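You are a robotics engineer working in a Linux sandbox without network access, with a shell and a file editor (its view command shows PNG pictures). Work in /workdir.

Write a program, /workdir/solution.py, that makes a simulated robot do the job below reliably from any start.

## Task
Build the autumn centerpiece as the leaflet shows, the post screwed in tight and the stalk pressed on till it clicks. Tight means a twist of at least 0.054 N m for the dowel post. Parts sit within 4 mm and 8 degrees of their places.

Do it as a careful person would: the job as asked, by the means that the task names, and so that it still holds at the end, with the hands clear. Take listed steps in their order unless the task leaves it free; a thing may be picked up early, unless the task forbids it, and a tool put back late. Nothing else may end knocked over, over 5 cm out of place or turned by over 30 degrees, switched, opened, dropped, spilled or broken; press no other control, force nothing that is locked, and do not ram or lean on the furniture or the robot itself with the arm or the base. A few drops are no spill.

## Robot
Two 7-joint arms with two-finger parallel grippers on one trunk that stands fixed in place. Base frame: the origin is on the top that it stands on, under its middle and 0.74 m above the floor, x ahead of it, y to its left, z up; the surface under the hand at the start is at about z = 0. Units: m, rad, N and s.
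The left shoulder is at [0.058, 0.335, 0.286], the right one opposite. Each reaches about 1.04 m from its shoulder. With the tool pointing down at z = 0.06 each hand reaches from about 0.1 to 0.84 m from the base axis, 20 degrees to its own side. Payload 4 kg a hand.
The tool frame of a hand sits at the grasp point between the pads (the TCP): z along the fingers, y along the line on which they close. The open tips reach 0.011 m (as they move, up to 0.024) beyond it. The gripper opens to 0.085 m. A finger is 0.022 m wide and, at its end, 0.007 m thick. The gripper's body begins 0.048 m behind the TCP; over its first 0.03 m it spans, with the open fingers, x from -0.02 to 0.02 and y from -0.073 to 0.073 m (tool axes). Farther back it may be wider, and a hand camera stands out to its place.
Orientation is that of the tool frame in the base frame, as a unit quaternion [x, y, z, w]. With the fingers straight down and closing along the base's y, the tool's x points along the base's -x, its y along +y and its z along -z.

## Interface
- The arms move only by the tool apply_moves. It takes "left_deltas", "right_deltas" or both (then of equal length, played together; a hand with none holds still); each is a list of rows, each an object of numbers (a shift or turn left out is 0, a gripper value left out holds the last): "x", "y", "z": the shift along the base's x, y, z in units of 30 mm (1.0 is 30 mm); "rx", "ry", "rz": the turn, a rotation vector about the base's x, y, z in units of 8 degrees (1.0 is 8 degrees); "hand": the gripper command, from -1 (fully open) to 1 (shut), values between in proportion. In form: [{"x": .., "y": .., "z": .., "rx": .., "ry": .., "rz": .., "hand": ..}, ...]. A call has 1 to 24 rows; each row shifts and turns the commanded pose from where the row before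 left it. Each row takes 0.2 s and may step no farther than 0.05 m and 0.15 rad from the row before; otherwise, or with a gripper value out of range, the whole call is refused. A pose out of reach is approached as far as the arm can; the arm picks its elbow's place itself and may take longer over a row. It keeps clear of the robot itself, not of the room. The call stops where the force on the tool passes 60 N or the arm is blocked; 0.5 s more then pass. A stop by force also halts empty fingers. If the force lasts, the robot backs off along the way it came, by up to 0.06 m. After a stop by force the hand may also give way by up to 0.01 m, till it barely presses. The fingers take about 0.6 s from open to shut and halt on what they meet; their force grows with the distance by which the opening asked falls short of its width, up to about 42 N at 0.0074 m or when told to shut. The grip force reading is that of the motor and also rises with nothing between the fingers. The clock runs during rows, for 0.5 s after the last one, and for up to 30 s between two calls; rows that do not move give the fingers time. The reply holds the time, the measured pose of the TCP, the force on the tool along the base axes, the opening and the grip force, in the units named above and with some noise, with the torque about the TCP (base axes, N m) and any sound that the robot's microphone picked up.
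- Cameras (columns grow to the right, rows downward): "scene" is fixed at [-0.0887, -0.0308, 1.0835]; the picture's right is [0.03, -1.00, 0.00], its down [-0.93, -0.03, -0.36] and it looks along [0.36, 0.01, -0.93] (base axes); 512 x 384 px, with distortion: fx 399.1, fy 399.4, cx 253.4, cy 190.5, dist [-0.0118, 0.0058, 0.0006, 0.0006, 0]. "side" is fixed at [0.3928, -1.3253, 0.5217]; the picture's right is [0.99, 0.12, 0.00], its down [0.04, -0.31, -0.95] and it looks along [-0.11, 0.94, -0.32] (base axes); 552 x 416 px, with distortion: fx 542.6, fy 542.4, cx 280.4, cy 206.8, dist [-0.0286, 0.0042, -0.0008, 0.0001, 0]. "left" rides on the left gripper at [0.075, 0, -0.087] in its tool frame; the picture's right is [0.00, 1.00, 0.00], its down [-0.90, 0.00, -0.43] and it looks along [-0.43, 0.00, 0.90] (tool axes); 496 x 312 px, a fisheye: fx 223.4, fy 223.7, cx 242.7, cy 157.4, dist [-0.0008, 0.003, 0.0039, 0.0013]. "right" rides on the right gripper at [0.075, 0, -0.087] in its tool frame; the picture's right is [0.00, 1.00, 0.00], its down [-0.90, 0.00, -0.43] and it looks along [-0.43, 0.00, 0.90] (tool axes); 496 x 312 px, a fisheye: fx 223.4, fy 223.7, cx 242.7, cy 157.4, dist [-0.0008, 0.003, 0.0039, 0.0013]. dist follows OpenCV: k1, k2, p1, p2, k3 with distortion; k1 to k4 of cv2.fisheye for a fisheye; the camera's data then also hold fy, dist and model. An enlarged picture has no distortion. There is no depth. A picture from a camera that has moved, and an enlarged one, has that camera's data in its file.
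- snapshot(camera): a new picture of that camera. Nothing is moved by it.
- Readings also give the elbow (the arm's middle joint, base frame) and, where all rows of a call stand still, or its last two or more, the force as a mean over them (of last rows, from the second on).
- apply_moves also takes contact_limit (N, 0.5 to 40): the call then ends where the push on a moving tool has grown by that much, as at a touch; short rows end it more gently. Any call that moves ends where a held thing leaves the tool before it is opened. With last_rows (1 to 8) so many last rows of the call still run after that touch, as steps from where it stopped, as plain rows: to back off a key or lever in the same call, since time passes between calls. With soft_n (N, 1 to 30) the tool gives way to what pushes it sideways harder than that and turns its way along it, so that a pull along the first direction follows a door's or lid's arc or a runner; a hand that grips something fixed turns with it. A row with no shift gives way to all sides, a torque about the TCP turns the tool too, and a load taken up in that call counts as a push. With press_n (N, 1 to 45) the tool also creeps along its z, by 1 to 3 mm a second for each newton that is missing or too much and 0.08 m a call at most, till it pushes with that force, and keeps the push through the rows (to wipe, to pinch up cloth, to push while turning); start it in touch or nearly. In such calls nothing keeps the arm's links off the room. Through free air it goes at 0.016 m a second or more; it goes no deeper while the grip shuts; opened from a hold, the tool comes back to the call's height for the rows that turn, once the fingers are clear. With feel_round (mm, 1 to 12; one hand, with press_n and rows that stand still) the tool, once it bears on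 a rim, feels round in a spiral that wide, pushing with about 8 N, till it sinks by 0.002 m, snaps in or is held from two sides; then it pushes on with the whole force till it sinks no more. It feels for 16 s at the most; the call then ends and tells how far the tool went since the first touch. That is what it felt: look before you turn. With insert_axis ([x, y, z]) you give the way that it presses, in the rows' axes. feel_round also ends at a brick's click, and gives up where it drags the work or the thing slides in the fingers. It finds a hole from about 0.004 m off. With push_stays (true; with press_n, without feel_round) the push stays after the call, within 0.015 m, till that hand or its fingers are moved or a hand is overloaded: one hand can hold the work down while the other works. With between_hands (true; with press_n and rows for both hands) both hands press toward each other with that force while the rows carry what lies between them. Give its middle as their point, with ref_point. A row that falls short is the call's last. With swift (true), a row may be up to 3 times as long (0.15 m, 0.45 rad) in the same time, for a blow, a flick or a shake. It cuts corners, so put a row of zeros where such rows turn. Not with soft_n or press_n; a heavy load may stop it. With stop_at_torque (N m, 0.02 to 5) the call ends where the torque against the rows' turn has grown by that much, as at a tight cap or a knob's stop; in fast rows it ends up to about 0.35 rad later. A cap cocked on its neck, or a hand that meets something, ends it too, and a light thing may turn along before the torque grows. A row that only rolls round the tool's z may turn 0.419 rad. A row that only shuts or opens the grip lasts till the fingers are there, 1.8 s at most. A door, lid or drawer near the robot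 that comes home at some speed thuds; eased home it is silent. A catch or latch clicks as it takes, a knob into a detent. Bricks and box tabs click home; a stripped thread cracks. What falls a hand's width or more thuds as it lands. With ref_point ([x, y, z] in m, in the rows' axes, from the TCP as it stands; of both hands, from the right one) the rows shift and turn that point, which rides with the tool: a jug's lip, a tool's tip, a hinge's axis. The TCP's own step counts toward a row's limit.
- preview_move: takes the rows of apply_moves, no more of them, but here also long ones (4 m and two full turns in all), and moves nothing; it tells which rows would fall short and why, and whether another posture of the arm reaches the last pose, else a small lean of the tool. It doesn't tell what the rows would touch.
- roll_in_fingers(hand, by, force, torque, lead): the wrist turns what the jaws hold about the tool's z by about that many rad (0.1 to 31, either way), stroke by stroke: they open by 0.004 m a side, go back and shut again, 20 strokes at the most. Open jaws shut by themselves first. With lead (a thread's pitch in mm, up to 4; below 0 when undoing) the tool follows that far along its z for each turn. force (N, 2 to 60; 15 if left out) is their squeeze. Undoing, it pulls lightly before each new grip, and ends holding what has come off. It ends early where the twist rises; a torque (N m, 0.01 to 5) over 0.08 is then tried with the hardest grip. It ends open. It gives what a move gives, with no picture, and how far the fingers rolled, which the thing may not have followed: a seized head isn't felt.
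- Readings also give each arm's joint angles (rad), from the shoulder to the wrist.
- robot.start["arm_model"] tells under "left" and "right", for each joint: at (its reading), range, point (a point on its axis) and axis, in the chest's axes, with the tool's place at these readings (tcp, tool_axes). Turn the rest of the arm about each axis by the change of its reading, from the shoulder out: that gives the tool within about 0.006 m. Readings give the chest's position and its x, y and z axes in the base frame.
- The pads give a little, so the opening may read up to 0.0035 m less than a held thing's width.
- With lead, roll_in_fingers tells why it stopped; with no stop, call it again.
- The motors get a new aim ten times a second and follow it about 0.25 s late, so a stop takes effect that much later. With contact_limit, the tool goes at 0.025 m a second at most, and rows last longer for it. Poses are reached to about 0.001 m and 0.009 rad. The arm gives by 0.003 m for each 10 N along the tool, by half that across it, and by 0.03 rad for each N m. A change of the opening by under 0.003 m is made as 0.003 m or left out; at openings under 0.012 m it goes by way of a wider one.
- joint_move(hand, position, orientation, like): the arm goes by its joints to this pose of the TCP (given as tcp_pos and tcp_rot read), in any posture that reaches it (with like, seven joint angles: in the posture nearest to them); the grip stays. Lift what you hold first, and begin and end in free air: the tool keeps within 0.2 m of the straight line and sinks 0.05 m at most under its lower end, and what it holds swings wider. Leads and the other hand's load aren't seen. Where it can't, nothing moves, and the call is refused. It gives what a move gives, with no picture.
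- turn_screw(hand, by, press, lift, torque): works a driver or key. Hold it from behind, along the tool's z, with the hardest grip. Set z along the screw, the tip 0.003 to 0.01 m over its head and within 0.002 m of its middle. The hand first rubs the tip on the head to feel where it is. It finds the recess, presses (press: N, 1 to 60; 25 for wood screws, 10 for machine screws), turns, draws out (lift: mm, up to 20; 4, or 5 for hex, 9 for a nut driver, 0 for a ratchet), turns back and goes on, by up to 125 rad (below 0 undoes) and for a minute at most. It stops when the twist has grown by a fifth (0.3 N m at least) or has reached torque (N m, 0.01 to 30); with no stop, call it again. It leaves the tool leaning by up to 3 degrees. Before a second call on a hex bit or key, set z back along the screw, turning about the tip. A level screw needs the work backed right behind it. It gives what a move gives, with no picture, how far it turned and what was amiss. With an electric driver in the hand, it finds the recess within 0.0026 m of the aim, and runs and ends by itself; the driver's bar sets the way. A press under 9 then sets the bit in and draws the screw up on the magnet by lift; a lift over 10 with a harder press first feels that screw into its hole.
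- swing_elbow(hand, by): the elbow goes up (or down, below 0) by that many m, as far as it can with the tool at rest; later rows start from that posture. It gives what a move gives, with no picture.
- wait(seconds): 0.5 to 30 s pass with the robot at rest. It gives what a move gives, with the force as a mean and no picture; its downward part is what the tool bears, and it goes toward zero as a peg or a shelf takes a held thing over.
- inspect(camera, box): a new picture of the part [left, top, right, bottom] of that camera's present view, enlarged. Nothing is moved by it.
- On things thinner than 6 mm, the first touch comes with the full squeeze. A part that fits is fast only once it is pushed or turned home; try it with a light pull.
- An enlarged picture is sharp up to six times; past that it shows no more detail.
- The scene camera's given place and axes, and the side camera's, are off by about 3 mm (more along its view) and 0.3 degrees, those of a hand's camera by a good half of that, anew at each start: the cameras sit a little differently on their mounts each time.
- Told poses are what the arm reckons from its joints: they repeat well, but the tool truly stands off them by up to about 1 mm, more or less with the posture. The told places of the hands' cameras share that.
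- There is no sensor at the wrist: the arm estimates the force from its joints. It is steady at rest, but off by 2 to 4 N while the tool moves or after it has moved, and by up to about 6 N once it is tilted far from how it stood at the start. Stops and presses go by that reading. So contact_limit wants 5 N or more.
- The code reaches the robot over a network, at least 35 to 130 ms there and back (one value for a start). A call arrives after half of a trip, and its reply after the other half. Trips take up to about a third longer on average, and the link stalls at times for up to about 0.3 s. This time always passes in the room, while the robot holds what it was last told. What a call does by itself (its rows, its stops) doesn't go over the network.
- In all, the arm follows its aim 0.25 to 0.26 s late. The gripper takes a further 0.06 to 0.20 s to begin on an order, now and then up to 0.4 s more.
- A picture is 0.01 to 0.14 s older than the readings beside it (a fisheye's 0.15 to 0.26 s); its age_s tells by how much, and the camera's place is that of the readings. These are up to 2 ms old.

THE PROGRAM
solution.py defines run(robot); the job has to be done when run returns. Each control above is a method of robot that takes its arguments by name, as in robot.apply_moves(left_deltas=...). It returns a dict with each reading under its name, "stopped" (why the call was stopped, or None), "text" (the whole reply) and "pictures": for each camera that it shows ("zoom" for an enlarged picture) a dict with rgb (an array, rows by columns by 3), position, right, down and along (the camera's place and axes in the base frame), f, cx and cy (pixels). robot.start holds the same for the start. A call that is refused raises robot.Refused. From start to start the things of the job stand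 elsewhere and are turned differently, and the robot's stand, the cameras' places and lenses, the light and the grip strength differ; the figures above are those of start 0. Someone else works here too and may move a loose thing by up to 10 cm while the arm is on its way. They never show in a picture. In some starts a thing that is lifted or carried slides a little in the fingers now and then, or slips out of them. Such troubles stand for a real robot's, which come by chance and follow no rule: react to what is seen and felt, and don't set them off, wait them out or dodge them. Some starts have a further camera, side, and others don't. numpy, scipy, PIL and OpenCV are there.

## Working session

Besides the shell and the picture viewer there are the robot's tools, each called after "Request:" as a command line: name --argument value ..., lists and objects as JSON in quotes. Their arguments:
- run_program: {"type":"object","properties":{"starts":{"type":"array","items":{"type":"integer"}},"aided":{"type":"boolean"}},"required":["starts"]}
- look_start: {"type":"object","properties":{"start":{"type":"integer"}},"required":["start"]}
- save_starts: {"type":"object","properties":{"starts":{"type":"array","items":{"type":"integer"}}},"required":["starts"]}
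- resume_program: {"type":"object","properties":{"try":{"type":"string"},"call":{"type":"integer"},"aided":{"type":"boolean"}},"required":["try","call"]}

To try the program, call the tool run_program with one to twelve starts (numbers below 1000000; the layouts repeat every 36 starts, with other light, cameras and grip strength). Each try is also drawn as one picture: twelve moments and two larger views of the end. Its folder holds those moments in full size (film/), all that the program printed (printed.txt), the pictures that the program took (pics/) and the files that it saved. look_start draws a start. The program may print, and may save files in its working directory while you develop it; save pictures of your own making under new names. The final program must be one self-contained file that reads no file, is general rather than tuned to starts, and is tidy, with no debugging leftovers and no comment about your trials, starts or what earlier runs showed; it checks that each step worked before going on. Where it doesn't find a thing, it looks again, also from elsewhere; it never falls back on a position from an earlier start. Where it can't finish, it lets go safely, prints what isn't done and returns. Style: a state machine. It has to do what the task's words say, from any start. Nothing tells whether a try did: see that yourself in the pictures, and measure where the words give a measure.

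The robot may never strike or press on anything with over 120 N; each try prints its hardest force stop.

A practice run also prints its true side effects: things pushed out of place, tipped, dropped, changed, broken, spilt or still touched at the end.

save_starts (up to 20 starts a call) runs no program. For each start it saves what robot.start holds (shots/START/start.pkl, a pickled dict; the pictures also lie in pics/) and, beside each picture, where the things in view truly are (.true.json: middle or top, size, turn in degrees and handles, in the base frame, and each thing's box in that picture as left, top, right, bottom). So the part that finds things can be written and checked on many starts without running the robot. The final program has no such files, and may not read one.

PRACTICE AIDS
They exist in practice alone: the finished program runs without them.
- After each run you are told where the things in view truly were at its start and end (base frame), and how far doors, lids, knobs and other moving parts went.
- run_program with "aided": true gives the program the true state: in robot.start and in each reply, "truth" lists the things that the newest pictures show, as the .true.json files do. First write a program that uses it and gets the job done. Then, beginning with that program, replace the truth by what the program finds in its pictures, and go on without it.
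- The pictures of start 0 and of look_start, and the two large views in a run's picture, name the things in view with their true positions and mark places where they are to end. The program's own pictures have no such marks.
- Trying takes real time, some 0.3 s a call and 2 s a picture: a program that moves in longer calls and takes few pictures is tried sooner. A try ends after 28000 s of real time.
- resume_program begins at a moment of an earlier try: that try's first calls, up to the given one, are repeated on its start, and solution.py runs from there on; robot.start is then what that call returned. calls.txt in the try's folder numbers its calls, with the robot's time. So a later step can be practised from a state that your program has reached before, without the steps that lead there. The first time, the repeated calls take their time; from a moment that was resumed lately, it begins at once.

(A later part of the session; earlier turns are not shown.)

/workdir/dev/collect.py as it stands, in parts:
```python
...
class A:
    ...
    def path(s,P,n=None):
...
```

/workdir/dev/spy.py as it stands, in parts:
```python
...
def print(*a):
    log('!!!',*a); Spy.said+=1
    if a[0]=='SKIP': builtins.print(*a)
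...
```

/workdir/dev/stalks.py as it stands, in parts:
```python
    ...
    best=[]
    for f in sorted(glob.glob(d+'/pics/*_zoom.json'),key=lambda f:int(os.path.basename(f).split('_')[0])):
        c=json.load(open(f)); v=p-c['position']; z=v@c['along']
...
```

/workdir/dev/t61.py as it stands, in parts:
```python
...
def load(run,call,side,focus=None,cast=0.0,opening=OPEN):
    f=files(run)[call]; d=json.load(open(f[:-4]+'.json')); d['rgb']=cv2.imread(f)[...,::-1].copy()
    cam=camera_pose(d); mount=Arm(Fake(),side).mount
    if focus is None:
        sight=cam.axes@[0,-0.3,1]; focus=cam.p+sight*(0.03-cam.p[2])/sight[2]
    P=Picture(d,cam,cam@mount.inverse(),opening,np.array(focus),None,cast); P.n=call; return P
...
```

View /workdir/runs/045_start248/film.png

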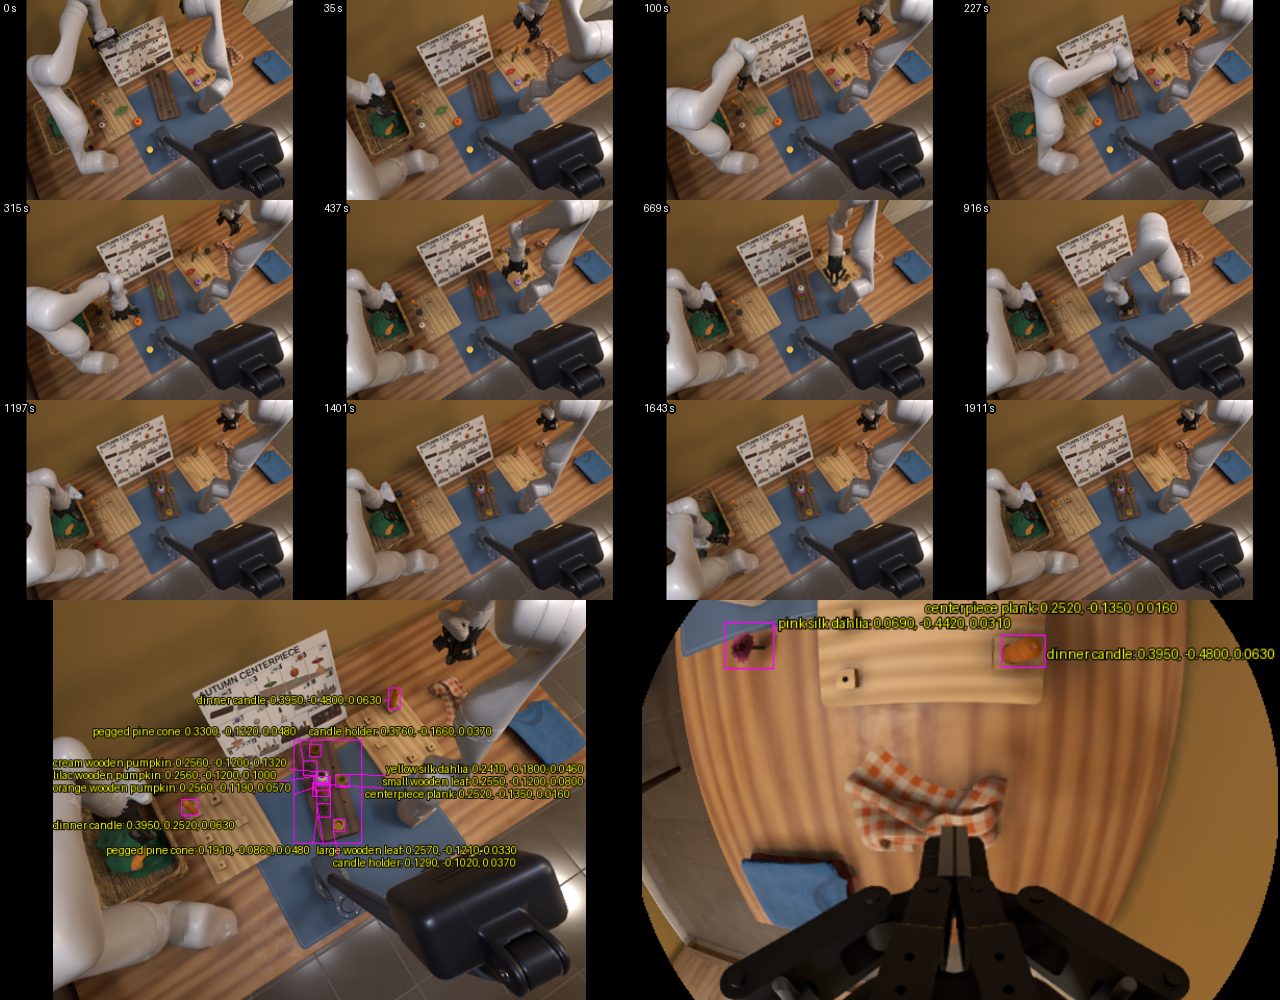

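```bash
cd /workdir; sed -n 654,908p solution.py
```

```text
def fingertip(width):
    """How far the fingertips reach beyond the TCP at an opening."""
    return (24.3 - 57.15 * (1 - np.cos(np.arcsin((width / MM / 2 - 5) / 57.15)))) * MM


def bar(start, end, radius):
    """Balls (x, y, z, radius) along a line."""
    count = int(np.linalg.norm(np.subtract(end, start)) / max(radius, 7)) + 2
    return np.c_[np.linspace(start, end, count), np.full(count, radius)]


@lru_cache(64)
def hand_balls(width, tips_only=False):
    """The gripper with its camera and wrist as balls in the tool frame."""
    y, z = width / MM / 2, fingertip(width) / MM
    knuckle = (55 + 0.18 * y, -63 - 0.56 * y)
    half = [bar((-11, y, z), (11, y, z), 0), bar((-11, y + 7, z), (11, y + 7, z), 0)]
    if tips_only:
        return np.vstack(half + [tip * [1, -1, 1, 1] for tip in half]) * MM
    for x in (-11, 0, 11):
        half += [bar((x, y, z), (x, y, z - 38), 0), bar((x, y + 12.5, z - 6), (x, y + 12.5, z - 40), 0),
                 bar((x * 0.64, y + 7, z - 43), (x * 0.64, y + 25, z - 50), 7),
                 bar((x * 0.64, y + 25, z - 50), (x * 0.64, *knuckle), 7),
                 bar((x * 1.23, y + 7, z - 43), (x * 1.23, 12.7, -77), 6)]
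    half += [bar((0, *knuckle), (0, 30, -90), 12)]
    across = [(0, -60, 8, 12), (0, -78, 22, 20), (-10, -98, 14, 20), (10, -98, 14, 20),   # palm
              (-48, -88, 12, 5), (-37, -88, 12, 5), (-48, -101, 12, 5), (-48, -114, 12, 5),
              (68, -95, 18, 4), (77, -91, 18, 4), (85, -88, 18, 4), (90, -96, 18, 4),     # camera
              (94, -104, 18, 4), (72, -106, 18, 6), (60, -113, 12, 4), (49, -118, 12, 4), (40, -124, 12, 4),
              (47, -152, 36, 10), (67, -152, 36, 10)]
    half += [bar((x, 0, z), (x, reach, z), radius) for x, z, reach, radius in across]
    rim = [(32 * np.cos(a), 32 * np.sin(a), -108, 6) for a in np.linspace(0, np.pi, 13)]
    half = np.vstack(half + [rim])
    wrist = bar((0, 0, -140), (0, 0, -310), 42)
    return np.vstack([half, half[half[:, 1] > 0] * [1, -1, 1, 1], wrist]) * MM


def part_balls(part):
    """A part as balls, in the frame that its pose is given in."""
    kind = part.kind
    if kind.flat:
        reach = kind.radius - kind.width / 4
        local = [(x, y, kind.height / 2, 0.006) for x in np.linspace(-reach, reach, 5)
                 for y in (-kind.width / 2, kind.width / 2)]
    else:
        heights = np.linspace(0, kind.height, 8)
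        local = [(0, 0, z, kind.radius_at(z)) for z in heights]
    local = np.array(local)
    return np.c_[part.pose.out(local[:, :3]), local[:, 3]]


def prism(middle, top, radius=0.0, half=(0.0, 0.0), yaw=0.0):
    """An upright obstacle: a rectangle grown by a radius, solid from its top down."""
    return [middle[0], middle[1], yaw, half[0], half[1], radius, top]


def part_prisms(part):
    kind, pose = part.kind, part.pose
    lean = np.hypot(*pose.axis[:2])
    if kind.flat:
        along = pose.axes[:, 0]
        return [prism(pose.p, part.middle[2] + kind.height / 2 + lean * kind.radius, kind.width / 2,
                      (kind.radius - kind.width / 2, 0), np.arctan2(along[1], along[0]))]
    if lean < 0.1:
        z, r, _ = kind.profile.T
        z = z if pose.axis[2] > 0 else kind.height - z
        foot = part.middle[2] - kind.height / 2
        return [prism(part.middle, foot + z[r >= share * kind.radius].max() + gap, share * kind.radius)
                for share, gap in ((1.0, 0.004), (0.7, 0.002), (0.3, 0.0))]
    edges = np.linspace(0, kind.height, 5)
    prisms = []
    for low, high in zip(edges, edges[1:]):
        radius = kind.radius_at(np.linspace(low, high, 9)).max()
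        middle, flat = pose.out([0, 0, (low + high) / 2]), radius * abs(pose.axis[2])
        top = middle[2] + radius * lean + (high - low) / 2 * abs(pose.axis[2])
        prisms.append(prism(middle, top, flat, ((high - low) / 2 * lean, radius - flat),
                            np.arctan2(pose.axis[1], pose.axis[0])))
    return prisms


def placed_balls(balls, places, axes):
    """Balls of the tool frame at many poses: (pose, ball, 3) and their radii."""
    return places[:, None] + np.einsum('nij,kj->nki', axes, balls[:, :3]), balls[:, 3]


def beside(points, obstacle):
    """Level distance of points from a prism's side."""
    x, y, yaw, half_x, half_y, radius, _ = obstacle
    dx, dy = points[..., 0] - x, points[..., 1] - y
    along = abs(dx * np.cos(yaw) + dy * np.sin(yaw)) - half_x
    across = abs(dy * np.cos(yaw) - dx * np.sin(yaw)) - half_y
    inside = np.minimum(np.maximum(along, across), 0)
    return np.hypot(np.maximum(along, 0), np.maximum(across, 0)) + inside - radius


def clearances(points, radii, prisms):
    """(pose, prism): the gap between the balls of each pose and each prism."""
    gaps = np.full((len(points), len(prisms)), 0.05)
    lowest = (points[..., 2] - radii).min(0)
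    for i, obstacle in enumerate(prisms):
        low = lowest < obstacle[-1] + 0.03
        if low.any():
            side, above = beside(points[:, low], obstacle), points[:, low, 2] - obstacle[-1]
            gap = np.hypot(np.maximum(side, 0), np.maximum(above, 0)) + np.minimum(np.maximum(side, above), 0)
            gaps[:, i] = np.minimum((gap - radii[low]).min(1), 0.05)
    return gaps


# What the trays carry, from their middles.
TRAY_BLOCKS = {
    'left': [(95, 0, POST_BLOCK), (95, 72, CANDLE_BLOCK), (-3, 72, PEG_BLOCK), (-95, 72, PEG_BLOCK),
             (-5, -39, RISER)],
    'right': [(95, -50, CANDLE_BLOCK), (92, 45, PEG_BLOCK), (-98, 0, PEG_BLOCK), (-98, -75, PEG_BLOCK),
              (-3, 59, RISER)]}
LEAFLET_SLOPE = 1.8
SHEET = (Pose([0, 0, 0], spin([0, -np.arctan(LEAFLET_SLOPE), 0]) @ spin(-np.pi / 2 * UP))
         @ Pose([0, LEAFLET.width / 2, 0]))


@dataclass
class Room:
    """What the hands have to keep clear of."""
    trays: dict = field(default_factory=dict)     # side: pose of its middle
    plank: Pose = None
    leaflet: Pose = None                          # of the middle of its front edge
    loose: list = field(default_factory=list)
    built: list = field(default_factory=list)
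    mirages: list = field(default_factory=list)   # sightings that a closer look did not bear out
    vanished: list = field(default_factory=list)  # loose parts that a later picture did not show
    sought: list = field(default_factory=list)    # a kind for each search in vain; fainter sightings count then

    @property
    def shelf_y(self):
        """Of the edge of the shelf on the left wall."""
        return self.trays['left'].p[1] + 0.31

    def span(self, right, left):
        """The range of y that reaches so far beyond the middles of the two trays."""
        return self.trays['right'].p[1] - right, self.trays['left'].p[1] + left

    def parking(self, arm):
        """Where an idle hand waits: out on its own side, high above the table."""
        return Pose([0.33, self.trays[arm.side].p[1] + 0.15 * arm.sign, 0.27], tool_axes(arm.sign * 90 * DEG))

    def boards(self):
        return [Part(TRAY, tray) for tray in self.trays.values()] + [Part(PLANK, self.plank)] * (self.plank is not None)

    def blocks(self):
        return [Part(kind, tray @ Pose([x * MM, y * MM, TRAY.height]))
                for side, tray in self.trays.items() for x, y, kind in TRAY_BLOCKS[side]]

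    def furniture(self):
        prisms = [prism((0, 0), 0, 5.0), prism((0, 0), 0.09, 0.055), prism((0.04, 0), 0.11, 0, (0.04, 0.033)),
                  prism((0.059, 0.335), 0.28, 0.05), prism((0.059, -0.335), 0.28, 0.05)]
        for part in self.boards() + self.blocks():
            half = part.kind.outline.max(0)
            corner = half[1] - part.kind.outline[0, 1]
            top = part.pose.p[2] + part.kind.height
            prisms.append(prism(part.pose.p, top, corner, half - corner, yaw_of(part.pose.axes)))
        if 'left' in self.trays:
            x, y, _ = self.trays['left'].p
            prisms.append(prism((x + 0.09, y + 0.265), 0.115, 0.04, (0.132, 0.082)))      # basket
            prisms.append(prism((x + 0.48, 0), 1.0, 0, (0.1, 2.0)))                        # wall
        if self.leaflet is not None:
            steps = np.array([0, 4, 9, 17, 27, 40, 55, 73, 93, 116, 145]) * MM
            prisms += [prism(self.leaflet.out([0.1 + front, 0, 0]), 0.003 + LEAFLET_SLOPE * back, 0,
                             (0.1, LEAFLET.radius + 0.002), yaw_of(self.leaflet.axes))
                       for front, back in zip(steps, steps[1:])]
        return prisms

    def obstacles(self, without=None):
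        prisms = self.furniture()
        for part in self.loose + self.built:
            if part is not without:
                prisms += part_prisms(part)
        return np.array(prisms)

    def floor(self, points):
        """The height of the table, tray, riser or plank at one point or many."""
        heights = [part.kind.height * (abs(part.pose.into(points)[..., :2]) < part.kind.outline.max(0)).all(-1)
                   for part in self.boards()]
        heights += [riser.p[2] * (np.linalg.norm((points - riser.p)[..., :2], axis=-1) < 0.015)
                    for riser in self.risers()]
        return np.max(heights, axis=0)

    def gap_under(self, part):
        """How far a part floats over the floor, or sinks into it. The boards' edges aren't known exactly."""
        points = part.pose.out(part.kind.skin)
        floors = np.array([self.floor(points + nudge) for nudge in 0.004 * heading(np.arange(4) * np.pi / 2)])
        return max((points[:, 2] - floors.max(0)).min(), (floors.min(0) - points[:, 2]).max(), 0.0)

    def afloat(self, part):
        """Whether a part is clear of everything that could bear it."""
        others = [part_prisms(other) for other in self.loose + self.built if other.kind is not part.kind]
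        balls = part_balls(part)
        return clearances(balls[None, :, :3], balls[:, 3], np.vstack([self.furniture(), *others])).min() > 0.007

    def risers(self):
        """The poses in which a leaf lies on a tray's riser."""
        return [block.pose @ Pose(RISER.height * UP, spin(np.pi / 2 * UP))
                for block in self.blocks() if block.kind is RISER]

    def sockets(self, kind):
        """The poses in which a long part stands in a tray's block, or the post loose in the plank."""
        block_kind = {POST: POST_BLOCK, CANDLE: CANDLE_BLOCK}.get(kind)
        poses = [block.pose for block in self.blocks() if block.kind is block_kind]
        return poses + [self.plank @ Pose(np.r_[HOLES['post'][:2], 24] * MM)] * (kind is POST)

    def hidden(self, eye, point):
        """Whether tall furniture stands between the eye and a point, or over it."""
        line = np.linspace(point, eye, 40)
        return any(((beside(line, obstacle) < 0) & (line[:, 2] < obstacle[-1])).any()
                   for obstacle in self.furniture() if obstacle[-1] > PLANK.height + 0.002)

    def blockers(self, kind, point):
        """What may hide a part of a kind at a point; a loose part at the very point is taken for the same thing."""
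        loose = [part for part in self.loose if np.linalg.norm(part.pose.out(part.kind.bulk) - point) > 0.022]
        return [part for part in self.blocks() + [Part(PLANK, self.plank)] + self.built + loose
                if part.kind is not kind and np.linalg.norm(part.middle - point) < part.kind.size + kind.size + 0.06]

    def in_view(self, part, picture):
        """The share of a part that a picture should show."""
        eye, body = picture.camera.p, part.pose.out(part.kind.body)
        shown = picture.shows(body)
        for other in self.blockers(part.kind, part.pose.out(part.kind.bulk)):
            shown &= ~other.covers(eye, body)
        return shown.mean() * (not self.hidden(eye, part.middle))

    def move_plank(self, pose):
        """The plank has shifted, and with it what is built on it."""
        pose = Pose([*pose.p[:2], 0], spin(yaw_of(pose.axes) * UP))
        for part in self.built:
            part.pose = pose @ self.plank.inverse() @ part.pose
        self.plank = pose

    def rise(self, balls, places, axes, margin):
        """For each pose, how far the balls must rise (or may sink, below 0) to pass over everything by a margin."""
        points, radii = placed_balls(balls, places, axes)
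        rise = np.full(len(points), -1.0)
        for obstacle in self.obstacles():
            if obstacle[-1] < 0.27:
                near = beside(points, obstacle) < radii + margin
                rise = np.maximum(rise, np.where(near, obstacle[-1] + margin + radii - points[..., 2], -1).max(1))
        return rise


# ---------------------------------------------------------------- finding things

SEEN = 0.85             # the least score of a fit that counts as a sighting
SOCKET_CREDIT = 0.15    # for a long part that stands in its block
TRAY_WOOD = (0.47, -0.01, 5.2)      # its warmth, tint and lightness
TRAY_SPAN = (0, 0.61, 0)            # from the right one to the left one
GRID = 0.004
TABLE_X, TABLE_Y = np.arange(0.0, 0.6, GRID), np.arange(-0.7, 0.62, GRID)
```

```bash
cd /workdir; sed -n 1252,1556p solution.py
```

```text
OPEN = 0.085
TOUCH, PUSH, FIRM = 8, 13, 18      # N: what ends a move that should be free, and one that seats a part
UPPER_ARM, FOREARM, WRIST = 0.4208, 0.3144, 0.3095


def camera_pose(data):
    axes = np.array([data['right'], data['down'], data['along']]).T
    return Pose(data['position'], Rotation.from_matrix(axes).as_matrix())


def rows_between(start, poses):
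    rows = []
    for pose in poses:
        step = np.r_[(pose.p - start.p) / 0.03, rotvec(pose.axes @ start.axes.T) / (8 * DEG)]
        rows.append(dict(zip(('x', 'y', 'z', 'rx', 'ry', 'rz'), map(float, step))))
        start = pose
    return rows


def straight(start, end, step=0.045):
    count = max(np.linalg.norm(end.p - start.p) / step,
                np.linalg.norm(rotvec(end.axes @ start.axes.T)) / 0.14, 1)
    count = int(np.ceil(count))
    return [start.toward(end, (i + 1) / count) for i in range(count)]


def off_mast(points):
    """Level distance from the mast that carries the scene camera."""
    return np.hypot(points[..., 0] - 0.014 + 0.25 * points[..., 2], points[..., 1])


class Posture:
    """An arm with its elbow up, at one pose or many.

    Its values: the wrist's azimuth, elevation and distance from the shoulder, and the wrist's roll, bend and twist.
    """

    def __init__(self, arm, values):
        self.arm, self.values = arm, values
        self.azimuth, self.elevation, self.distance, self.roll, self.bend, self.twist = values.T

    @classmethod
    def of(cls, arm, places, axes):
        x, y, z = (places - WRIST * axes[..., 2] - arm.shoulder).T
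        wrist = [np.arctan2(y, x), np.arctan2(z, np.hypot(x, y)), np.sqrt(x * x + y * y + z * z)]
        hand = cls(arm, np.array(2 * wrist).T).forearm().swapaxes(-1, -2) @ axes
        turn = np.arctan2(hand[..., 2, 1], -hand[..., 2, 0])
        return cls(arm, np.array(wrist + [np.arctan2(hand[..., 1, 2], hand[..., 0, 2]),
                                          np.arccos(np.clip(hand[..., 2, 2], -1, 1)), wrap(np.pi + arm.sign * turn)]).T)

    def angle_of(self, link, other):
        """Between a link of the arm and the line from the shoulder to the wrist."""
        return np.arccos(np.clip((link ** 2 + self.distance ** 2 - other ** 2) / (2 * link * self.distance), -1, 1))

    def forearm(self):
        pitch = np.pi / 2 - self.elevation + self.angle_of(FOREARM, UPPER_ARM)
        return Rotation.from_euler('ZY', np.array([self.azimuth, pitch]).T).as_matrix()

    def point(self, distance, elevation):
        direction = heading(self.azimuth).T * np.cos(elevation) + np.multiply.outer(UP, np.sin(elevation))
        return self.arm.shoulder + (distance * direction).T

    def elbow(self):
        return self.point(UPPER_ARM, self.elevation + self.angle_of(UPPER_ARM, FOREARM))

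    def tool(self):
        hand = np.array([self.roll, self.bend, self.arm.sign * (self.twist - np.pi)]).T
        axes = self.forearm() @ Rotation.from_euler('ZYZ', hand).as_matrix()
        return self.point(self.distance, self.elevation) + WRIST * axes[..., 2], axes

    def joints(self):
        upper, lower = self.angle_of(UPPER_ARM, FOREARM), self.angle_of(FOREARM, UPPER_ARM)
        return np.array([-self.arm.sign * self.azimuth, np.pi / 2 - self.elevation - upper, 0.0, upper + lower,
                         self.arm.sign * self.roll, self.bend, self.twist])

    def margin(self, room):
        """How far it is from a joint's limit, the shelf, the camera's mast and the idle arm; 1 is at ease."""
        elbow, wrist, (place, axes) = self.elbow(), self.point(self.distance, self.elevation), self.tool()
        limb = np.concatenate([np.linspace(place - 0.045 * axes[..., 2], wrist, 5), [(2 * wrist + elbow) / 3]])
        gaps = [off_mast(limb).min(0) - 0.082, off_mast(elbow) - 0.115]
        gaps += [np.linalg.norm((limb - pole)[..., :2], axis=-1).min(0) - 0.12
                 for pole in (self.arm.other.shoulder, room.parking(self.arm.other).p)]
        outermost = np.maximum(elbow[..., 1], wrist[..., 1])
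        return np.min([(self.distance - 0.262) / 0.04, (0.715 - self.distance) / 0.04,
                       (self.distance * np.cos(self.elevation) - 0.1) / 0.05, (2.6 - abs(self.azimuth)) / 0.2,
                       (2.4 - abs(self.roll)) / 0.4, (1.98 - self.bend) / 0.15, (self.bend - 0.25) / 0.2,
                       (2.87 - abs(self.twist)) / 0.25, (room.shelf_y - 0.04 - outermost) / 0.04,
                       np.min(gaps, 0) / 0.04], axis=0)

    def strain(self, room):
        """A cost that grows toward those limits, and is infinite a little beyond them."""
        margin = np.maximum(self.margin(room), -0.2)
        return np.where(margin > -0.2, np.exp(-2 * margin) + 2 * np.exp(-10 * margin), np.inf)


class Arm:
    """One arm: its readings, the pose last asked of it, and what it holds."""

    def __init__(self, robot, side):
        self.robot, self.side = robot, side
        self.sign = 1 if side == 'left' else -1
        self.shoulder = np.array([0.059, 0.335 * self.sign, 0.286])
        self.other = None
        self.load = None             # the held part, with its pose in the tool frame
        self.cast = 0.0              # of its camera's colours
        self.clicks = 0
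        self.blocked = False         # whether it has failed to follow a route
        self.balked = False          # whether its last preview met a joint's end
        self.read(robot.start)
        self.aim = self.pose
        self.lens = robot.start['pictures'][side]
        self.mount = self.pose.inverse() @ camera_pose(self.lens)

    def read(self, reply):
        def reading(name):
            return np.array(reply[f'{self.side}_{name}'], float)
        self.pose = Pose(reading('tcp_pos'), Rotation.from_quat(reading('tcp_rot')).as_matrix())
        self.joints, self.elbow, self.width = reading('joint angles'), reading('elbow'), float(reading('grip_width'))

    def call(self, control, **arguments):
        """Runs a control. After a stop, or a control that moves by itself, the aim is where the tool is."""
        reply = getattr(self.robot, control)(**arguments)
        self.read(reply)
        self.other.read(reply)
        self.clicks += any(line.startswith('heard') and ('snap' in line or 'click' in line)
                           for line in reply['text'].splitlines())
        if reply['stopped'] or control != 'apply_moves':
            self.aim = self.pose
        return reply

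    def play(self, poses, opening=None, **options):
        """Runs through the poses, one a row. Returns the last reply."""
        rows = rows_between(self.aim, poses)
        if opening is not None:
            rows[0]['hand'] = float(np.clip(1 - 2 * opening / OPEN, -1, 1))
        for first in range(0, len(rows), 24):
            self.aim = poses[min(first + 24, len(poses)) - 1]
            reply = self.call('apply_moves', **{f'{self.side}_deltas': rows[first:first + 24]}, **options)
            if reply['stopped']:
                break
        return reply

    def slide(self, target, step=0.045, **options):
        return self.play(straight(self.aim, target, step) + [target], **options)

    def set_fingers(self, opening):
        row = {'hand': float(np.clip(1 - 2 * opening / OPEN, -1, 1))}
        return self.call('apply_moves', **{f'{self.side}_deltas': [row]})

    def picture(self, box, focus):
        data = self.robot.inspect(camera=self.side, box=[int(edge) for edge in box])['pictures']['zoom']
        tool = Pose(self.pose.p, camera_pose(data).axes @ self.mount.axes.T)
        return Picture(data, tool @ self.mount, tool, self.width, focus, self.load and self.held(), self.cast)

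    def pixels(self, points):
        """Where points of the tool frame show in the fisheye picture."""
        seen = self.mount.into(points)
        angle = np.arctan2(np.linalg.norm(seen[..., :2], axis=-1, keepdims=True), seen[..., 2:])
        return [self.lens['cx'], self.lens['cy']] + self.lens['f'] * angle * unit(seen[..., :2])

    def would_see(self, pose, points):
        """Whether the camera sees the points past the fingers and their load, with the tool at a pose."""
        points, eye = pose.into(points), self.mount.p
        pixels = self.pixels(points)
        within = ((pixels > 15) & (pixels < np.array(self.lens['rgb'].shape[1::-1]) - 15)).all(-1)
        return within & ~behind_fingers(eye, points, self.width) & ~self.load.covers(eye, points)

    def look(self, point, reach):
        """An enlarged picture of what lies within reach of a point."""
        point_in_hand = self.pose.into(point)
        half = np.clip(self.lens['f'] * np.arctan(reach / np.linalg.norm(point_in_hand - self.mount.p)), 42, 150)
        middle = np.clip(self.pixels(point_in_hand), half, np.array(self.lens['rgb'].shape[1::-1]) - half)
        return self.picture(np.r_[middle - half, middle + half], point)

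    def look_wide(self):
        """Two enlarged pictures of the table beyond the fingers."""
        camera = self.pose @ self.mount
        sight = camera.axes @ [0, -0.3, 1]
        focus = camera.p + sight * (0.03 - camera.p[2]) / sight[2]
        x, y = self.lens['cx'], self.lens['cy']
        return [self.picture([left, y - 147, left + 170, y + 23], focus) for left in (x - 155, x - 15)]

    def calibrate(self):
        """Finds where the camera truly sits from where it sees the finger pads."""
        pictures = []
        for opening in (0.03, 0.06):
            self.set_fingers(opening)
            pictures.append(self.look(self.pose.out([0, 0, 0.003]), opening / 2 + 0.016))
        found = fit(lambda now, picture: pad_edges(picture.tool.shifted(now.p), picture.opening), (), Pose([0, 0, 0]),
                    self.pose.p, freedom((1.8, 1.3, 2.2), axes=self.pose.axes), pictures, effort=3)
        if found.support > 0.6:
            self.mount = self.mount.shifted(-found.pose.p @ self.pose.axes)
        self.set_fingers(OPEN)

    def held(self):
        """The held part as it stands in the room."""
        return Part(self.load.kind, self.pose @ self.load.pose)

    def balls(self):
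        hand = hand_balls(min(max(self.width, 0), OPEN))
        return hand if self.load is None else np.vstack([hand, part_balls(self.load)])

    def posture(self, places, axes):
        return Posture.of(self, places, axes)

    def margins(self, poses, room):
        places, axes = np.array([pose.p for pose in poses]), np.array([pose.axes for pose in poses])
        return self.posture(places, axes).margin(room)

    def route(self, start, end, room):
        """The direct sweep, or one with the arm drawn in where that keeps it much more at ease."""
        def ease(poses):
            return self.margins(poses, room).min()
        direct = self.sweep(start, end, room, np.inf)
        if not room.trays or ease(direct) > -0.3:
            return direct
        drawn_in = max((self.sweep(start, end, room, reach) for reach in (0.44, 0.5, 0.56)), key=ease)
        return drawn_in if ease(drawn_in) > ease(direct) + 0.3 else direct

    def sweep(self, start, end, room, reach):
        """Straight up, across by the joints within a reach of the shoulder and above everything, and straight down."""
        first, last = (self.posture(pose.p, pose.axes).values for pose in
                       (self.clear_of(room, start), self.clear_of(room, end)))
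        if start is self.aim:
            first[5] = self.joints[6] + wrap(first[5] - self.joints[6])
        corners, values = np.array([first, first, last, last]), []
        corners[1:3, 2] = np.minimum(corners[1:3, 2], reach)
        for one, other in zip(corners, corners[1:]):
            count = np.ceil(np.linalg.norm((other - one) / [0.07, 0.09, 0.035, 0.1, 0.1, 0.12]))
            values += list(np.linspace(one, other, int(count), endpoint=False))
        places, axes = Posture(self, np.array(values + [last])).tool()
        needed = places[:, 2] + room.rise(self.balls(), places, axes, 0.022)
        needed = ndimage.maximum_filter1d(needed, 5, mode='nearest')
        hill = np.minimum(np.maximum.accumulate(needed), np.maximum.accumulate(needed[::-1])[::-1])
        places[:, 2] = np.maximum(places[:, 2], hill)
        across = [Pose(*pair) for pair in zip(places, axes)]
        stops = [start, across[0], *across, across[-1], end, end]
        return [pose for pair in zip(stops, stops[1:]) for pose in straight(*pair)]

    def reaches(self, room, *ends):
        """Whether the arm can go from where it is to these poses, one after the other."""
        poses = [pose for pair in zip((self.aim, *ends), ends) for pose in self.route(*pair, room)]
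        margin = self.margins(poses, room)
        if margin.min() < min(-0.3, margin[0] - 0.1):
            return False
        picks = sorted(set(np.linspace(len(poses) - 1, 0, 24).round().astype(int)))
        rows = rows_between(self.aim, [poses[i] for i in picks])
        try:
            text = self.robot.preview_move(**{f'{self.side}_deltas': rows})['text']
        except self.robot.Refused:
            return False
        self.balked = 'at its end' in text
        return 'fall short' not in text

    def travel(self, end, room, opening=None):
        """Follows a route in short legs, and keeps the elbow up between them."""
        if np.linalg.norm(self.aim.p - self.pose.p) > 0.003:
            self.aim = self.pose
        poses = self.route(self.aim, end, room)
        for leg in np.array_split(poses, (len(poses) + 13) // 14):
            if np.linalg.norm(self.elbow - self.posture(self.pose.p, self.pose.axes).elbow()) > 0.055:
                self.call('swing_elbow', hand=self.side, by=0.2)
            self.expect_at(leg[-1], self.play([*leg, leg[-1]], opening))

    def tangled(self):
        """Whether the arm has got far from the posture that its routes count on."""
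        return self.blocked or abs(self.joints - self.posture(self.pose.p, self.pose.axes).joints()).max() > 1.3

    def unwind(self, pose):
        """Goes to a high pose by the joints, out of whatever posture the arm has got into."""
        self.blocked = self.balked = False
        self.slide(self.pose.raised(max(pose.p[2] - self.pose.p[2], 0)))
        self.call('joint_move', hand=self.side, position=pose.p.tolist(),
                  orientation=Rotation.from_matrix(pose.axes).as_quat().tolist(),
                  like=self.posture(pose.p, pose.axes).joints().tolist())

    def go(self, end, step=0.02, **options):
        """A straight move that must get there."""
        self.expect_at(end, self.slide(end, step, **options))

    def dock(self, target, gap, tip=(0, 0, 0)):
        """Comes to a gap above the target. Returns the aim that makes up for the arm's miss at a point of the tool."""
        self.go(target.raised(gap), contact_limit=TOUCH)
        return target.shifted(target.raised(gap).out(tip) - self.pose.out(tip))

    def clear_of(self, room, pose, margin=0.015):
        """The pose, raised as far as needed for the hand and its load to be above everything."""
        return pose.raised(max(room.rise(self.balls(), pose.p[None], pose.axes[None], margin)[0], 0))

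    def expect_at(self, pose, reply):
        if reply['stopped']:
            raise Trouble(f"the {self.side} arm was stopped on its way: {reply['stopped']}")
        off = self.pose.gap_to(pose)
        if off > 0.008:
            self.aim, self.blocked = self.pose, True
            raise Trouble(f'the {self.side} arm fell short by {off:.3f} m')


# ---------------------------------------------------------------- choosing viewpoints and grips

STRIDE = 0.045          # to either side, between two looks at one thing
DRAG = 0.05             # how far a part is dragged out of a tight spot
ALL_TILTS = np.array([0, 20, -20, 45, -45, 60, -60, 75, -75, 90, -90, 105, -105, 120, -120, 135, -135]) * DEG
```

```bash
cd /workdir; sed -n 1556,1848p solution.py
```

```text
@dataclass(eq=False)
class Grip:
    price: float
    pose: Pose             # of the tool in the part's frame
    width: float           # between the pads
    span: float            # that the fingers have to pass
    point: np.ndarray      # of the part's axis, midway between the pads


@dataclass
class Option:
    """A pose of the tool that is free and within reach."""
    cost: float
    pose: Pose
    opening: float = OPEN
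    drop: float = 0.0      # how far over its seat the part is let go, or the fingers sink onto it
    grip: Grip = None


@dataclass
class Touches:
    """Points and yaws at which the fingertips may be set to slide a part, each with its price."""
    prices: np.ndarray
    points: np.ndarray
    yaws: np.ndarray
    ways: list             # (cost, direction) in which it may slide from there
    opening: float = 0.0
    drop: float = 0.0      # how far they may have to sink to bear on it


@dataclass
class Plan:
    cost: float
    pick: Option
    place: Option


def nearby(prisms, point, reach=0.35):
    return prisms[[beside(point, obstacle) < reach for obstacle in prisms]]


def crowding(arm, room, balls, places, axes, prisms, gap=0.0005):
    """For each pose, a cost for narrow gaps and strained postures; infinite where the hand doesn't fit."""
    lifted = np.c_[places[:, :2], np.maximum(places[:, 2] + 0.04, np.minimum(places[:, 2] + 0.1, 0.26))]
    cost = arm.posture(places, axes).strain(room) + arm.posture(lifted, axes).strain(room)
    able = np.isfinite(cost)
    if able.any():
        gaps = clearances(*placed_balls(balls, places[able], axes[able]), prisms)
        cost[able] += np.where(gaps.min(1) < gap, np.inf, 3 * np.exp(-np.maximum(gaps, 0) / 0.004).sum(1))
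    return cost


def options_of(costs, places, axes, **details):
    return [Option(costs[i], Pose(places[i], axes[i]), **details) for i in np.flatnonzero(np.isfinite(costs))]


def distinct(options, count):
    """The cheapest options that differ in their direction."""
    kept = []
    for option in sorted(options, key=lambda option: option.cost):
        if len(kept) < count and all(option.pose.axes[:, 1] @ other.pose.axes[:, 1] < 0.9 for other in kept):
            kept.append(option)
    return kept


def viewpoints(arm, room, point, distance, leans, stride=0.0, subject=None):
    """Tool poses from which the camera sees a point, also from a stride to either side, best first."""
    yaws, options = np.arange(0, 360, 15) * DEG, []
    prisms, balls = nearby(room.obstacles(), point, 0.5), arm.balls()
    others = [part for part in room.loose + room.built
              if part is not subject and np.linalg.norm(part.middle - point) < 0.2]
    around = point + 0.018 * heading(np.arange(6) * 60 * DEG)
    for rank, lean in enumerate(leans):
        axes = tool_axes(yaws, lean - 15 * DEG)
        eyes = point - distance * (heading(yaws) * np.sin(lean) - UP * np.cos(lean))
        places = eyes - axes @ arm.mount.p
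        costs = 0.7 * rank + 0.1 * abs(arm.posture(places, axes).twist - arm.joints[6])
        for step in {-stride, stride}:
            costs += crowding(arm, room, balls, places + step * axes[..., 1], axes, prisms, gap=0.02)
            for i in np.flatnonzero(np.isfinite(costs)):
                eye = eyes[i] + step * axes[i, :, 1]
                costs[i] += 4 * sum(part.covers(eye, around).mean() for part in others)
                if room.hidden(eye, point):
                    costs[i] += 5 if subject is None else np.inf
        options += options_of(costs, places, axes)
    return [option.pose for option in distinct(options, 6)]


def peeks(arm, room, pose, point, side):
    """Tool poses to one side of the given one from which a loaded hand sees round a point, best first."""
    across = unit(pose.axes[:, 1] * [1, 1, 0])
    around = np.vstack([point + radius * heading(np.arange(8) * 45 * DEG) - depth * UP
                        for radius, depth in ((0.007, 0.0), (0.007, 0.012), (0.015, 0.0), (0.025, 0.0))])
    others = [part for part in room.built if np.linalg.norm((part.middle - point)[:2]) > 0.01]
    stances, options = [(0.0, pose)], []
    if arm.load.kind.height > 0.05:         # level fingers hide the foot of a long load, so they may point down
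        stances.append((1.5, Pose(pose.p, tool_axes(yaw_of(pose.axes)))))
    for (price, stance), aside, ahead in product(stances, (0.03, 0.045, 0.06), np.arange(-3, 4) * 0.025):
        peek = arm.clear_of(room, stance.shifted(side * aside * across + ahead * np.cross(UP, across)))
        seen = arm.would_see(peek, around)
        for part in others:
            seen &= ~part.covers(peek.out(arm.mount.p), around)
        cost = price + 4 * np.linalg.norm(peek.p - pose.p) - 6 * min(aside, STRIDE) - 2 * seen.mean()
        options.append(Option(cost + 0.3 * arm.posture(peek.p, peek.axes).strain(room), peek))
    return [option.pose for option in sorted(options, key=lambda option: option.cost) if np.isfinite(option.cost)]


def turns_of(kind):
    """The turns about its axis that leave a part looking the same."""
    return spin(np.multiply.outer([0, np.pi] if kind.flat else np.arange(0, 360, 7.5) * DEG, UP))


def grips_of(kind, awkward=False):
    """The grips on a kind, cheapest first. Awkward ones hold it at any tilt, off its middle or by its ends."""
    sides = (kind.width, kind.width if kind.flat else 2 * kind.radius, kind.grip_at * UP)
    holds = [(0.3 * rank, tool_axes(0.0, tilt), *sides) for rank, tilt in enumerate(kind.tilts)]
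    for tilt in ALL_TILTS if awkward else ():
        if kind is POST and abs(tilt) > 40 * DEG:       # low down, and best with the camera on the side of its foot
            holds.append((3.0 if 0 < tilt < 70 * DEG else 7.0, tool_axes(0.0, tilt), *sides[:2], 0.065 * UP))
        elif tilt not in kind.tilts:
            holds.append((5.0, tool_axes(0.0, tilt), *sides))
    if awkward and not kind.flat and kind.height < 0.045:
        ends = (kind.height, kind.height + 0.002, kind.height / 2 * UP)
        holds += [(5.0, spin([turn, 0, 0]), *ends) for turn in (np.pi / 2, -np.pi / 2)]
    grips = []
    for price, axes, width, span, point in holds:
        for depth in {kind.grip_depth, 0.004, 0.0015, -0.002 if awkward and not kind.flat else 0.0015}:
            for slide in (0.0, 0.006, -0.006, 0.011, -0.011) if awkward else (0.0,):
                place = point + axes @ [slide, 0, depth - fingertip(width)]
                cost = price + 3 * (1 - depth / kind.grip_depth) + 4 * (depth < 0) + 400 * abs(slide)
                grips.append(Grip(cost, Pose(place, axes), width, span, point))
    return sorted(grips, key=lambda grip: grip.price)


def tool_poses(kind, pose, grip):
    """Places and axes of the tool for a grip on a part, all round it."""
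    frames = pose.axes @ turns_of(kind)
    return pose.p + frames @ grip.pose.p, frames @ grip.pose.axes


def pick_options(arm, room, part, grips):
    """For each grip that can be had on a part, a few ways to take it."""
    prisms = nearby(room.obstacles(without=part), part.middle)
    for grip in grips:
        places, axes = tool_poses(part.kind, part.pose, grip)
        able = (abs(axes[:, 2, 1]) < 0.27) & (axes[:, 2, 2] < -0.5)
        places, axes, options = places[able], axes[able], []
        for spare, price in ((0.005, 1.5), (0.009, 0.5), (0.016, 0.0)):
            if len(places):
                opening = min(grip.span + spare, OPEN)
                balls = np.vstack([hand_balls(opening), hand_balls(grip.width, tips_only=True)])
                costs = crowding(arm, room, balls, places, axes, prisms) + grip.price + price + 4 * abs(axes[:, 2, 1])
                options += options_of(costs, places, axes, opening=opening, grip=grip)
                places, axes = places[np.isfinite(costs)], axes[np.isfinite(costs)]
        if options:
            yield distinct(options, 4)


def place_options(arm, room, kind, grip, seat, without=None, gap=0.0005):
    """The ways to hold a part at a seat. Rings may be let go high up, and pegs once they are half in."""
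    places, axes = tool_poses(kind, seat, grip)
    opening = min(grip.span + 0.008, OPEN)
    balls = np.vstack([hand_balls(grip.width), hand_balls(opening)])
    prisms = nearby(room.obstacles(without), seat.p)
    highest, price = (kind.enters / 2, 600) if kind.enters else (0.012, 150)
    options = []
    for drop in (0.0,) if kind in (POST, STALK) else np.arange(0, highest + 0.001, 0.004):
        costs = crowding(arm, room, balls, places + drop * UP, axes, prisms, gap) + price * drop
        options += options_of(costs, places + drop * UP, axes, opening=opening, drop=drop)
    return options


def plans(arm, room, part, seat, ways_to_pick):
    """Ways to take a part to a seat in one grip, best first."""
    found = []
    for picks in ways_to_pick:
        for place in distinct(place_options(arm, room, part.kind, picks[0].grip, seat, part), 4):
            for pick in picks:
                twists = [arm.posture(option.pose.p, option.pose.axes).twist for option in (pick, place)]
                found.append(Plan(pick.cost + place.cost + 0.03 * abs(twists[0] - twists[1]), pick, place))
        if len(found) > 12 and min(plan.cost for plan in found) < picks[0].grip.price + 1:
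            break
    return sorted(found, key=lambda plan: plan.cost)


def ways_out(arm, room, part, prisms):
    """(cost, way): the level directions in which a part can slide, and how cramped it would lie then."""
    body, walls = part_balls(part), prisms[prisms[:, -1] > room.floor(part.middle) + 0.003]
    for way in heading(np.arange(0, 360, 20) * DEG):
        gaps = clearances(body[:, :3] + np.linspace(0 * way, DRAG * way, 6)[:, None], body[:, 3], walls)
        if gaps.min() > min(gaps[0].min(), 0) - 0.002:
            distance = np.linalg.norm((part.middle + DRAG * way - arm.shoulder)[:2])
            yield 5 * np.exp(-gaps[-1] / 0.02).sum() + 40 * abs(distance - 0.38), way


def pinches(part, floor, ways):
    """Open fingers that straddle a part, in whatever way."""
    bulk = part.pose.out(part.kind.bulk)
    skin, low = part.pose.out(part.kind.skin) - bulk, np.r_[bulk[:2], floor + max(0.3 * (bulk[2] - floor), 0.0015)]
    asides = np.array([0, 0.007, -0.007])
    for yaw in np.arange(0, 360, 15) * DEG:
        across = np.cross(UP, heading(yaw))
        first, last = np.sort(skin @ across)[[0, -1]]
        if last - first + 0.01 < OPEN:
            points = low + (first + last) / 2 * across + np.outer(asides, heading(yaw))
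            yield Touches(300 * abs(asides), points, np.full(3, yaw), ways[:4], opening=last - first + 0.01)


def pushes(part, floor, ways):
    """Shut fingers behind a part, low down or half way up."""
    bulk, skin = part.pose.out(part.kind.bulk), part.pose.out(part.kind.skin)
    shares, gaps, turns = np.array(list(product((0.3, 1.2), (0.015, 0.023, 0.031), np.arange(0, 360, 30) * DEG))).T
    heights = floor + np.maximum(shares * (bulk[2] - floor), 0.0015)
    prices = 3 + 3 * shares + 200 * gaps + 2 * abs(np.sin(2 * turns))
    for cramped, way in ways:
        backs = np.where(skin[:, 2:] > heights - 0.004, (skin - bulk) @ way[:, None], 0).min(0) - gaps
        points = np.c_[(bulk + np.outer(backs, way))[:, :2], heights]
        yield Touches(prices, points, np.arctan2(way[1], way[0]) + turns, [(cramped, way)])


def presses(part, floor, ways):
    """Shut fingers that bear on a low part from above."""
    top = max(prism[-1] for prism in part_prisms(part))
    asides, yaws = np.array(list(product((0, 0.004, -0.004, 0.007, -0.007), np.arange(0, 360, 15) * DEG))).T
    points = np.r_[part.pose.out(part.kind.bulk)[:2], top + 0.002] + asides[:, None] * heading(yaws)
    if top - floor < 0.03:
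        yield Touches(14 + 300 * abs(asides), points, yaws, ways[:4], drop=0.005)


def drags(arm, room, part):
    """(option, stroke): the fingers drag a part along, or they push it."""
    floor, prisms = room.floor(part.pose.out(part.kind.bulk)), nearby(room.obstacles(without=part), part.middle)
    ways = sorted(ways_out(arm, room, part, prisms), key=lambda way: way[0])
    for touches in [each for manner in (pinches, pushes, presses) for each in manner(part, floor, ways)]:
        opening = touches.opening
        rolls = [0] if opening or touches.drop else np.arange(-30, 45, 15) * DEG
        leans = list(product(np.arange(-45, 60, 15) * DEG, rolls))
        axes = np.concatenate([tool_axes(touches.yaws, tilt) @ spin([roll, 0, 0]) for tilt, roll in leans])
        tips = axes @ hand_balls(max(opening - 0.012, 0), tips_only=True)[:, :3].T
        touching = tips[:, 2:] < tips[:, 2:].min(2, keepdims=True) + (0.001 if touches.drop else np.inf)
        middles = (tips[:, :2] * touching).sum(2) / touching.sum(2)
        places = np.tile(touches.points, (len(leans), 1)) - np.c_[middles, tips[:, 2].min(1)]
        balls, around = hand_balls(opening), prisms if opening else np.vstack([prisms, part_prisms(part)])
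        costs = crowding(arm, room, balls, places, axes, around) + np.tile(touches.prices, len(leans))
        starts = options_of(costs + 4 * abs(axes[:, 2, 1]), places, axes, opening=opening, drop=touches.drop)
        for start in distinct(starts, 1 if opening else 3):
            for cramped, way in touches.ways:
                stroke = (DRAG if opening else DRAG + 0.015) * way
                path = start.pose.p + np.linspace(0 * stroke, stroke, 5) - start.drop * UP
                if np.isfinite(crowding(arm, room, balls, path, np.array([start.pose.axes] * 5), prisms)).all():
                    yield replace(start, cost=start.cost + cramped), stroke


def free_places(arm, room, without, count):
    """The roomiest places on the table or a tray within the arm's easy reach."""
    xs, ys = np.meshgrid(np.arange(0.14, 0.5, 0.02), np.arange(*room.span(0.1, 0.1), 0.02))
    points = np.c_[xs.ravel(), ys.ravel(), np.zeros(xs.size)]
    room_around = np.full(len(points), 0.1)
    for obstacle in room.obstacles(without)[1:]:
        side = beside(points, obstacle)
        room_around = np.minimum(room_around, 2 * abs(side) if obstacle[-1] <= TRAY.height else side)
    distance = np.linalg.norm((points - arm.shoulder)[:, :2], axis=1)
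    worth = room_around - 0.15 * abs(distance - 0.38)
    places = []
    for point in points[np.argsort(-worth)]:
        if len(places) < count and all(np.linalg.norm(point[:2] - other[:2]) > 0.08 for other in places):
            places.append(point + room.floor(point) * UP)
    return places


def leaning_poses(kind, places, lean):
    """Poses in which a part touches the floor at these places, with its axis leaning so."""
    turns = [spin(yaw * UP) @ spin([0, lean, 0]) for yaw in np.arange(0, 360, 60) * DEG]
    return [Pose(place + kind.depth_under(lean) * UP - axes @ kind.bulk, axes) for place in places for axes in turns]


def stopovers(arm, room, part, anyhow=False):
    """Poses in which a part may be set down to be taken with a better grip; if need be, ones in which it tips over."""
    kind, places = part.kind, free_places(arm, room, part, 3)
    if kind.flat:
        risers = [riser for riser in room.risers()
                  if all(np.linalg.norm(other.middle - riser.p) > 0.06 for other in room.loose if other is not part)]
        return risers + [Pose(place + 0.012 * UP, spin(yaw * UP))
                         for place in places * anyhow for yaw in (0, np.pi / 2)]
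    poses = [Pose(place) for place in places] if kind.profile[0, 1] > 0.007 else []
    for lean in [kind.rests[1]] * int(kind.rests[1] > 60 * DEG) + [40 * DEG, 135 * DEG] * anyhow:
        poses += leaning_poses(kind, places, lean)
    return poses


# ---------------------------------------------------------------- the job
```

```bash
cd /workdir; python3 - <<'E'
import glob,json,os,numpy as np,cv2
d='runs/045_start248/pics/'
F=sorted(glob.glob(d+'*_zoom.json'),key=lambda f:int(os.path.basename(f).split('_')[0])); ims=[]
for f in F:
    c=json.load(open(f)); n=int(os.path.basename(f).split('_')[0]); p=np.array([0.18,0.42,0.02]); v=p-c['position']; z=v@c['along']
    if z<0.05 or n<560: continue
    u=np.array([c['cx']+c['f']*(v@c['right'])/z,c['cy']+c['f']*(v@c['down'])/z]); im=cv2.imread(f[:-5]+'.png')
    if 0<u[0]<im.shape[1] and 0<u[1]<im.shape[0]:
        o=cv2.resize(im,(266,266),interpolation=cv2.INTER_AREA); cv2.putText(o,'%d %s'%(n,np.round(c['position'],2)),(3,16),0,0.5,(0,255,255),2); ims.append(o)
print(len(ims)); ims=ims[:24]
while len(ims)%6: ims.append(0*ims[0])
cv2.imwrite('m.png',np.vstack([np.hstack(ims[i:i+6]) for i in range(0,len(ims),6)]))
E
```

```text
106
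```

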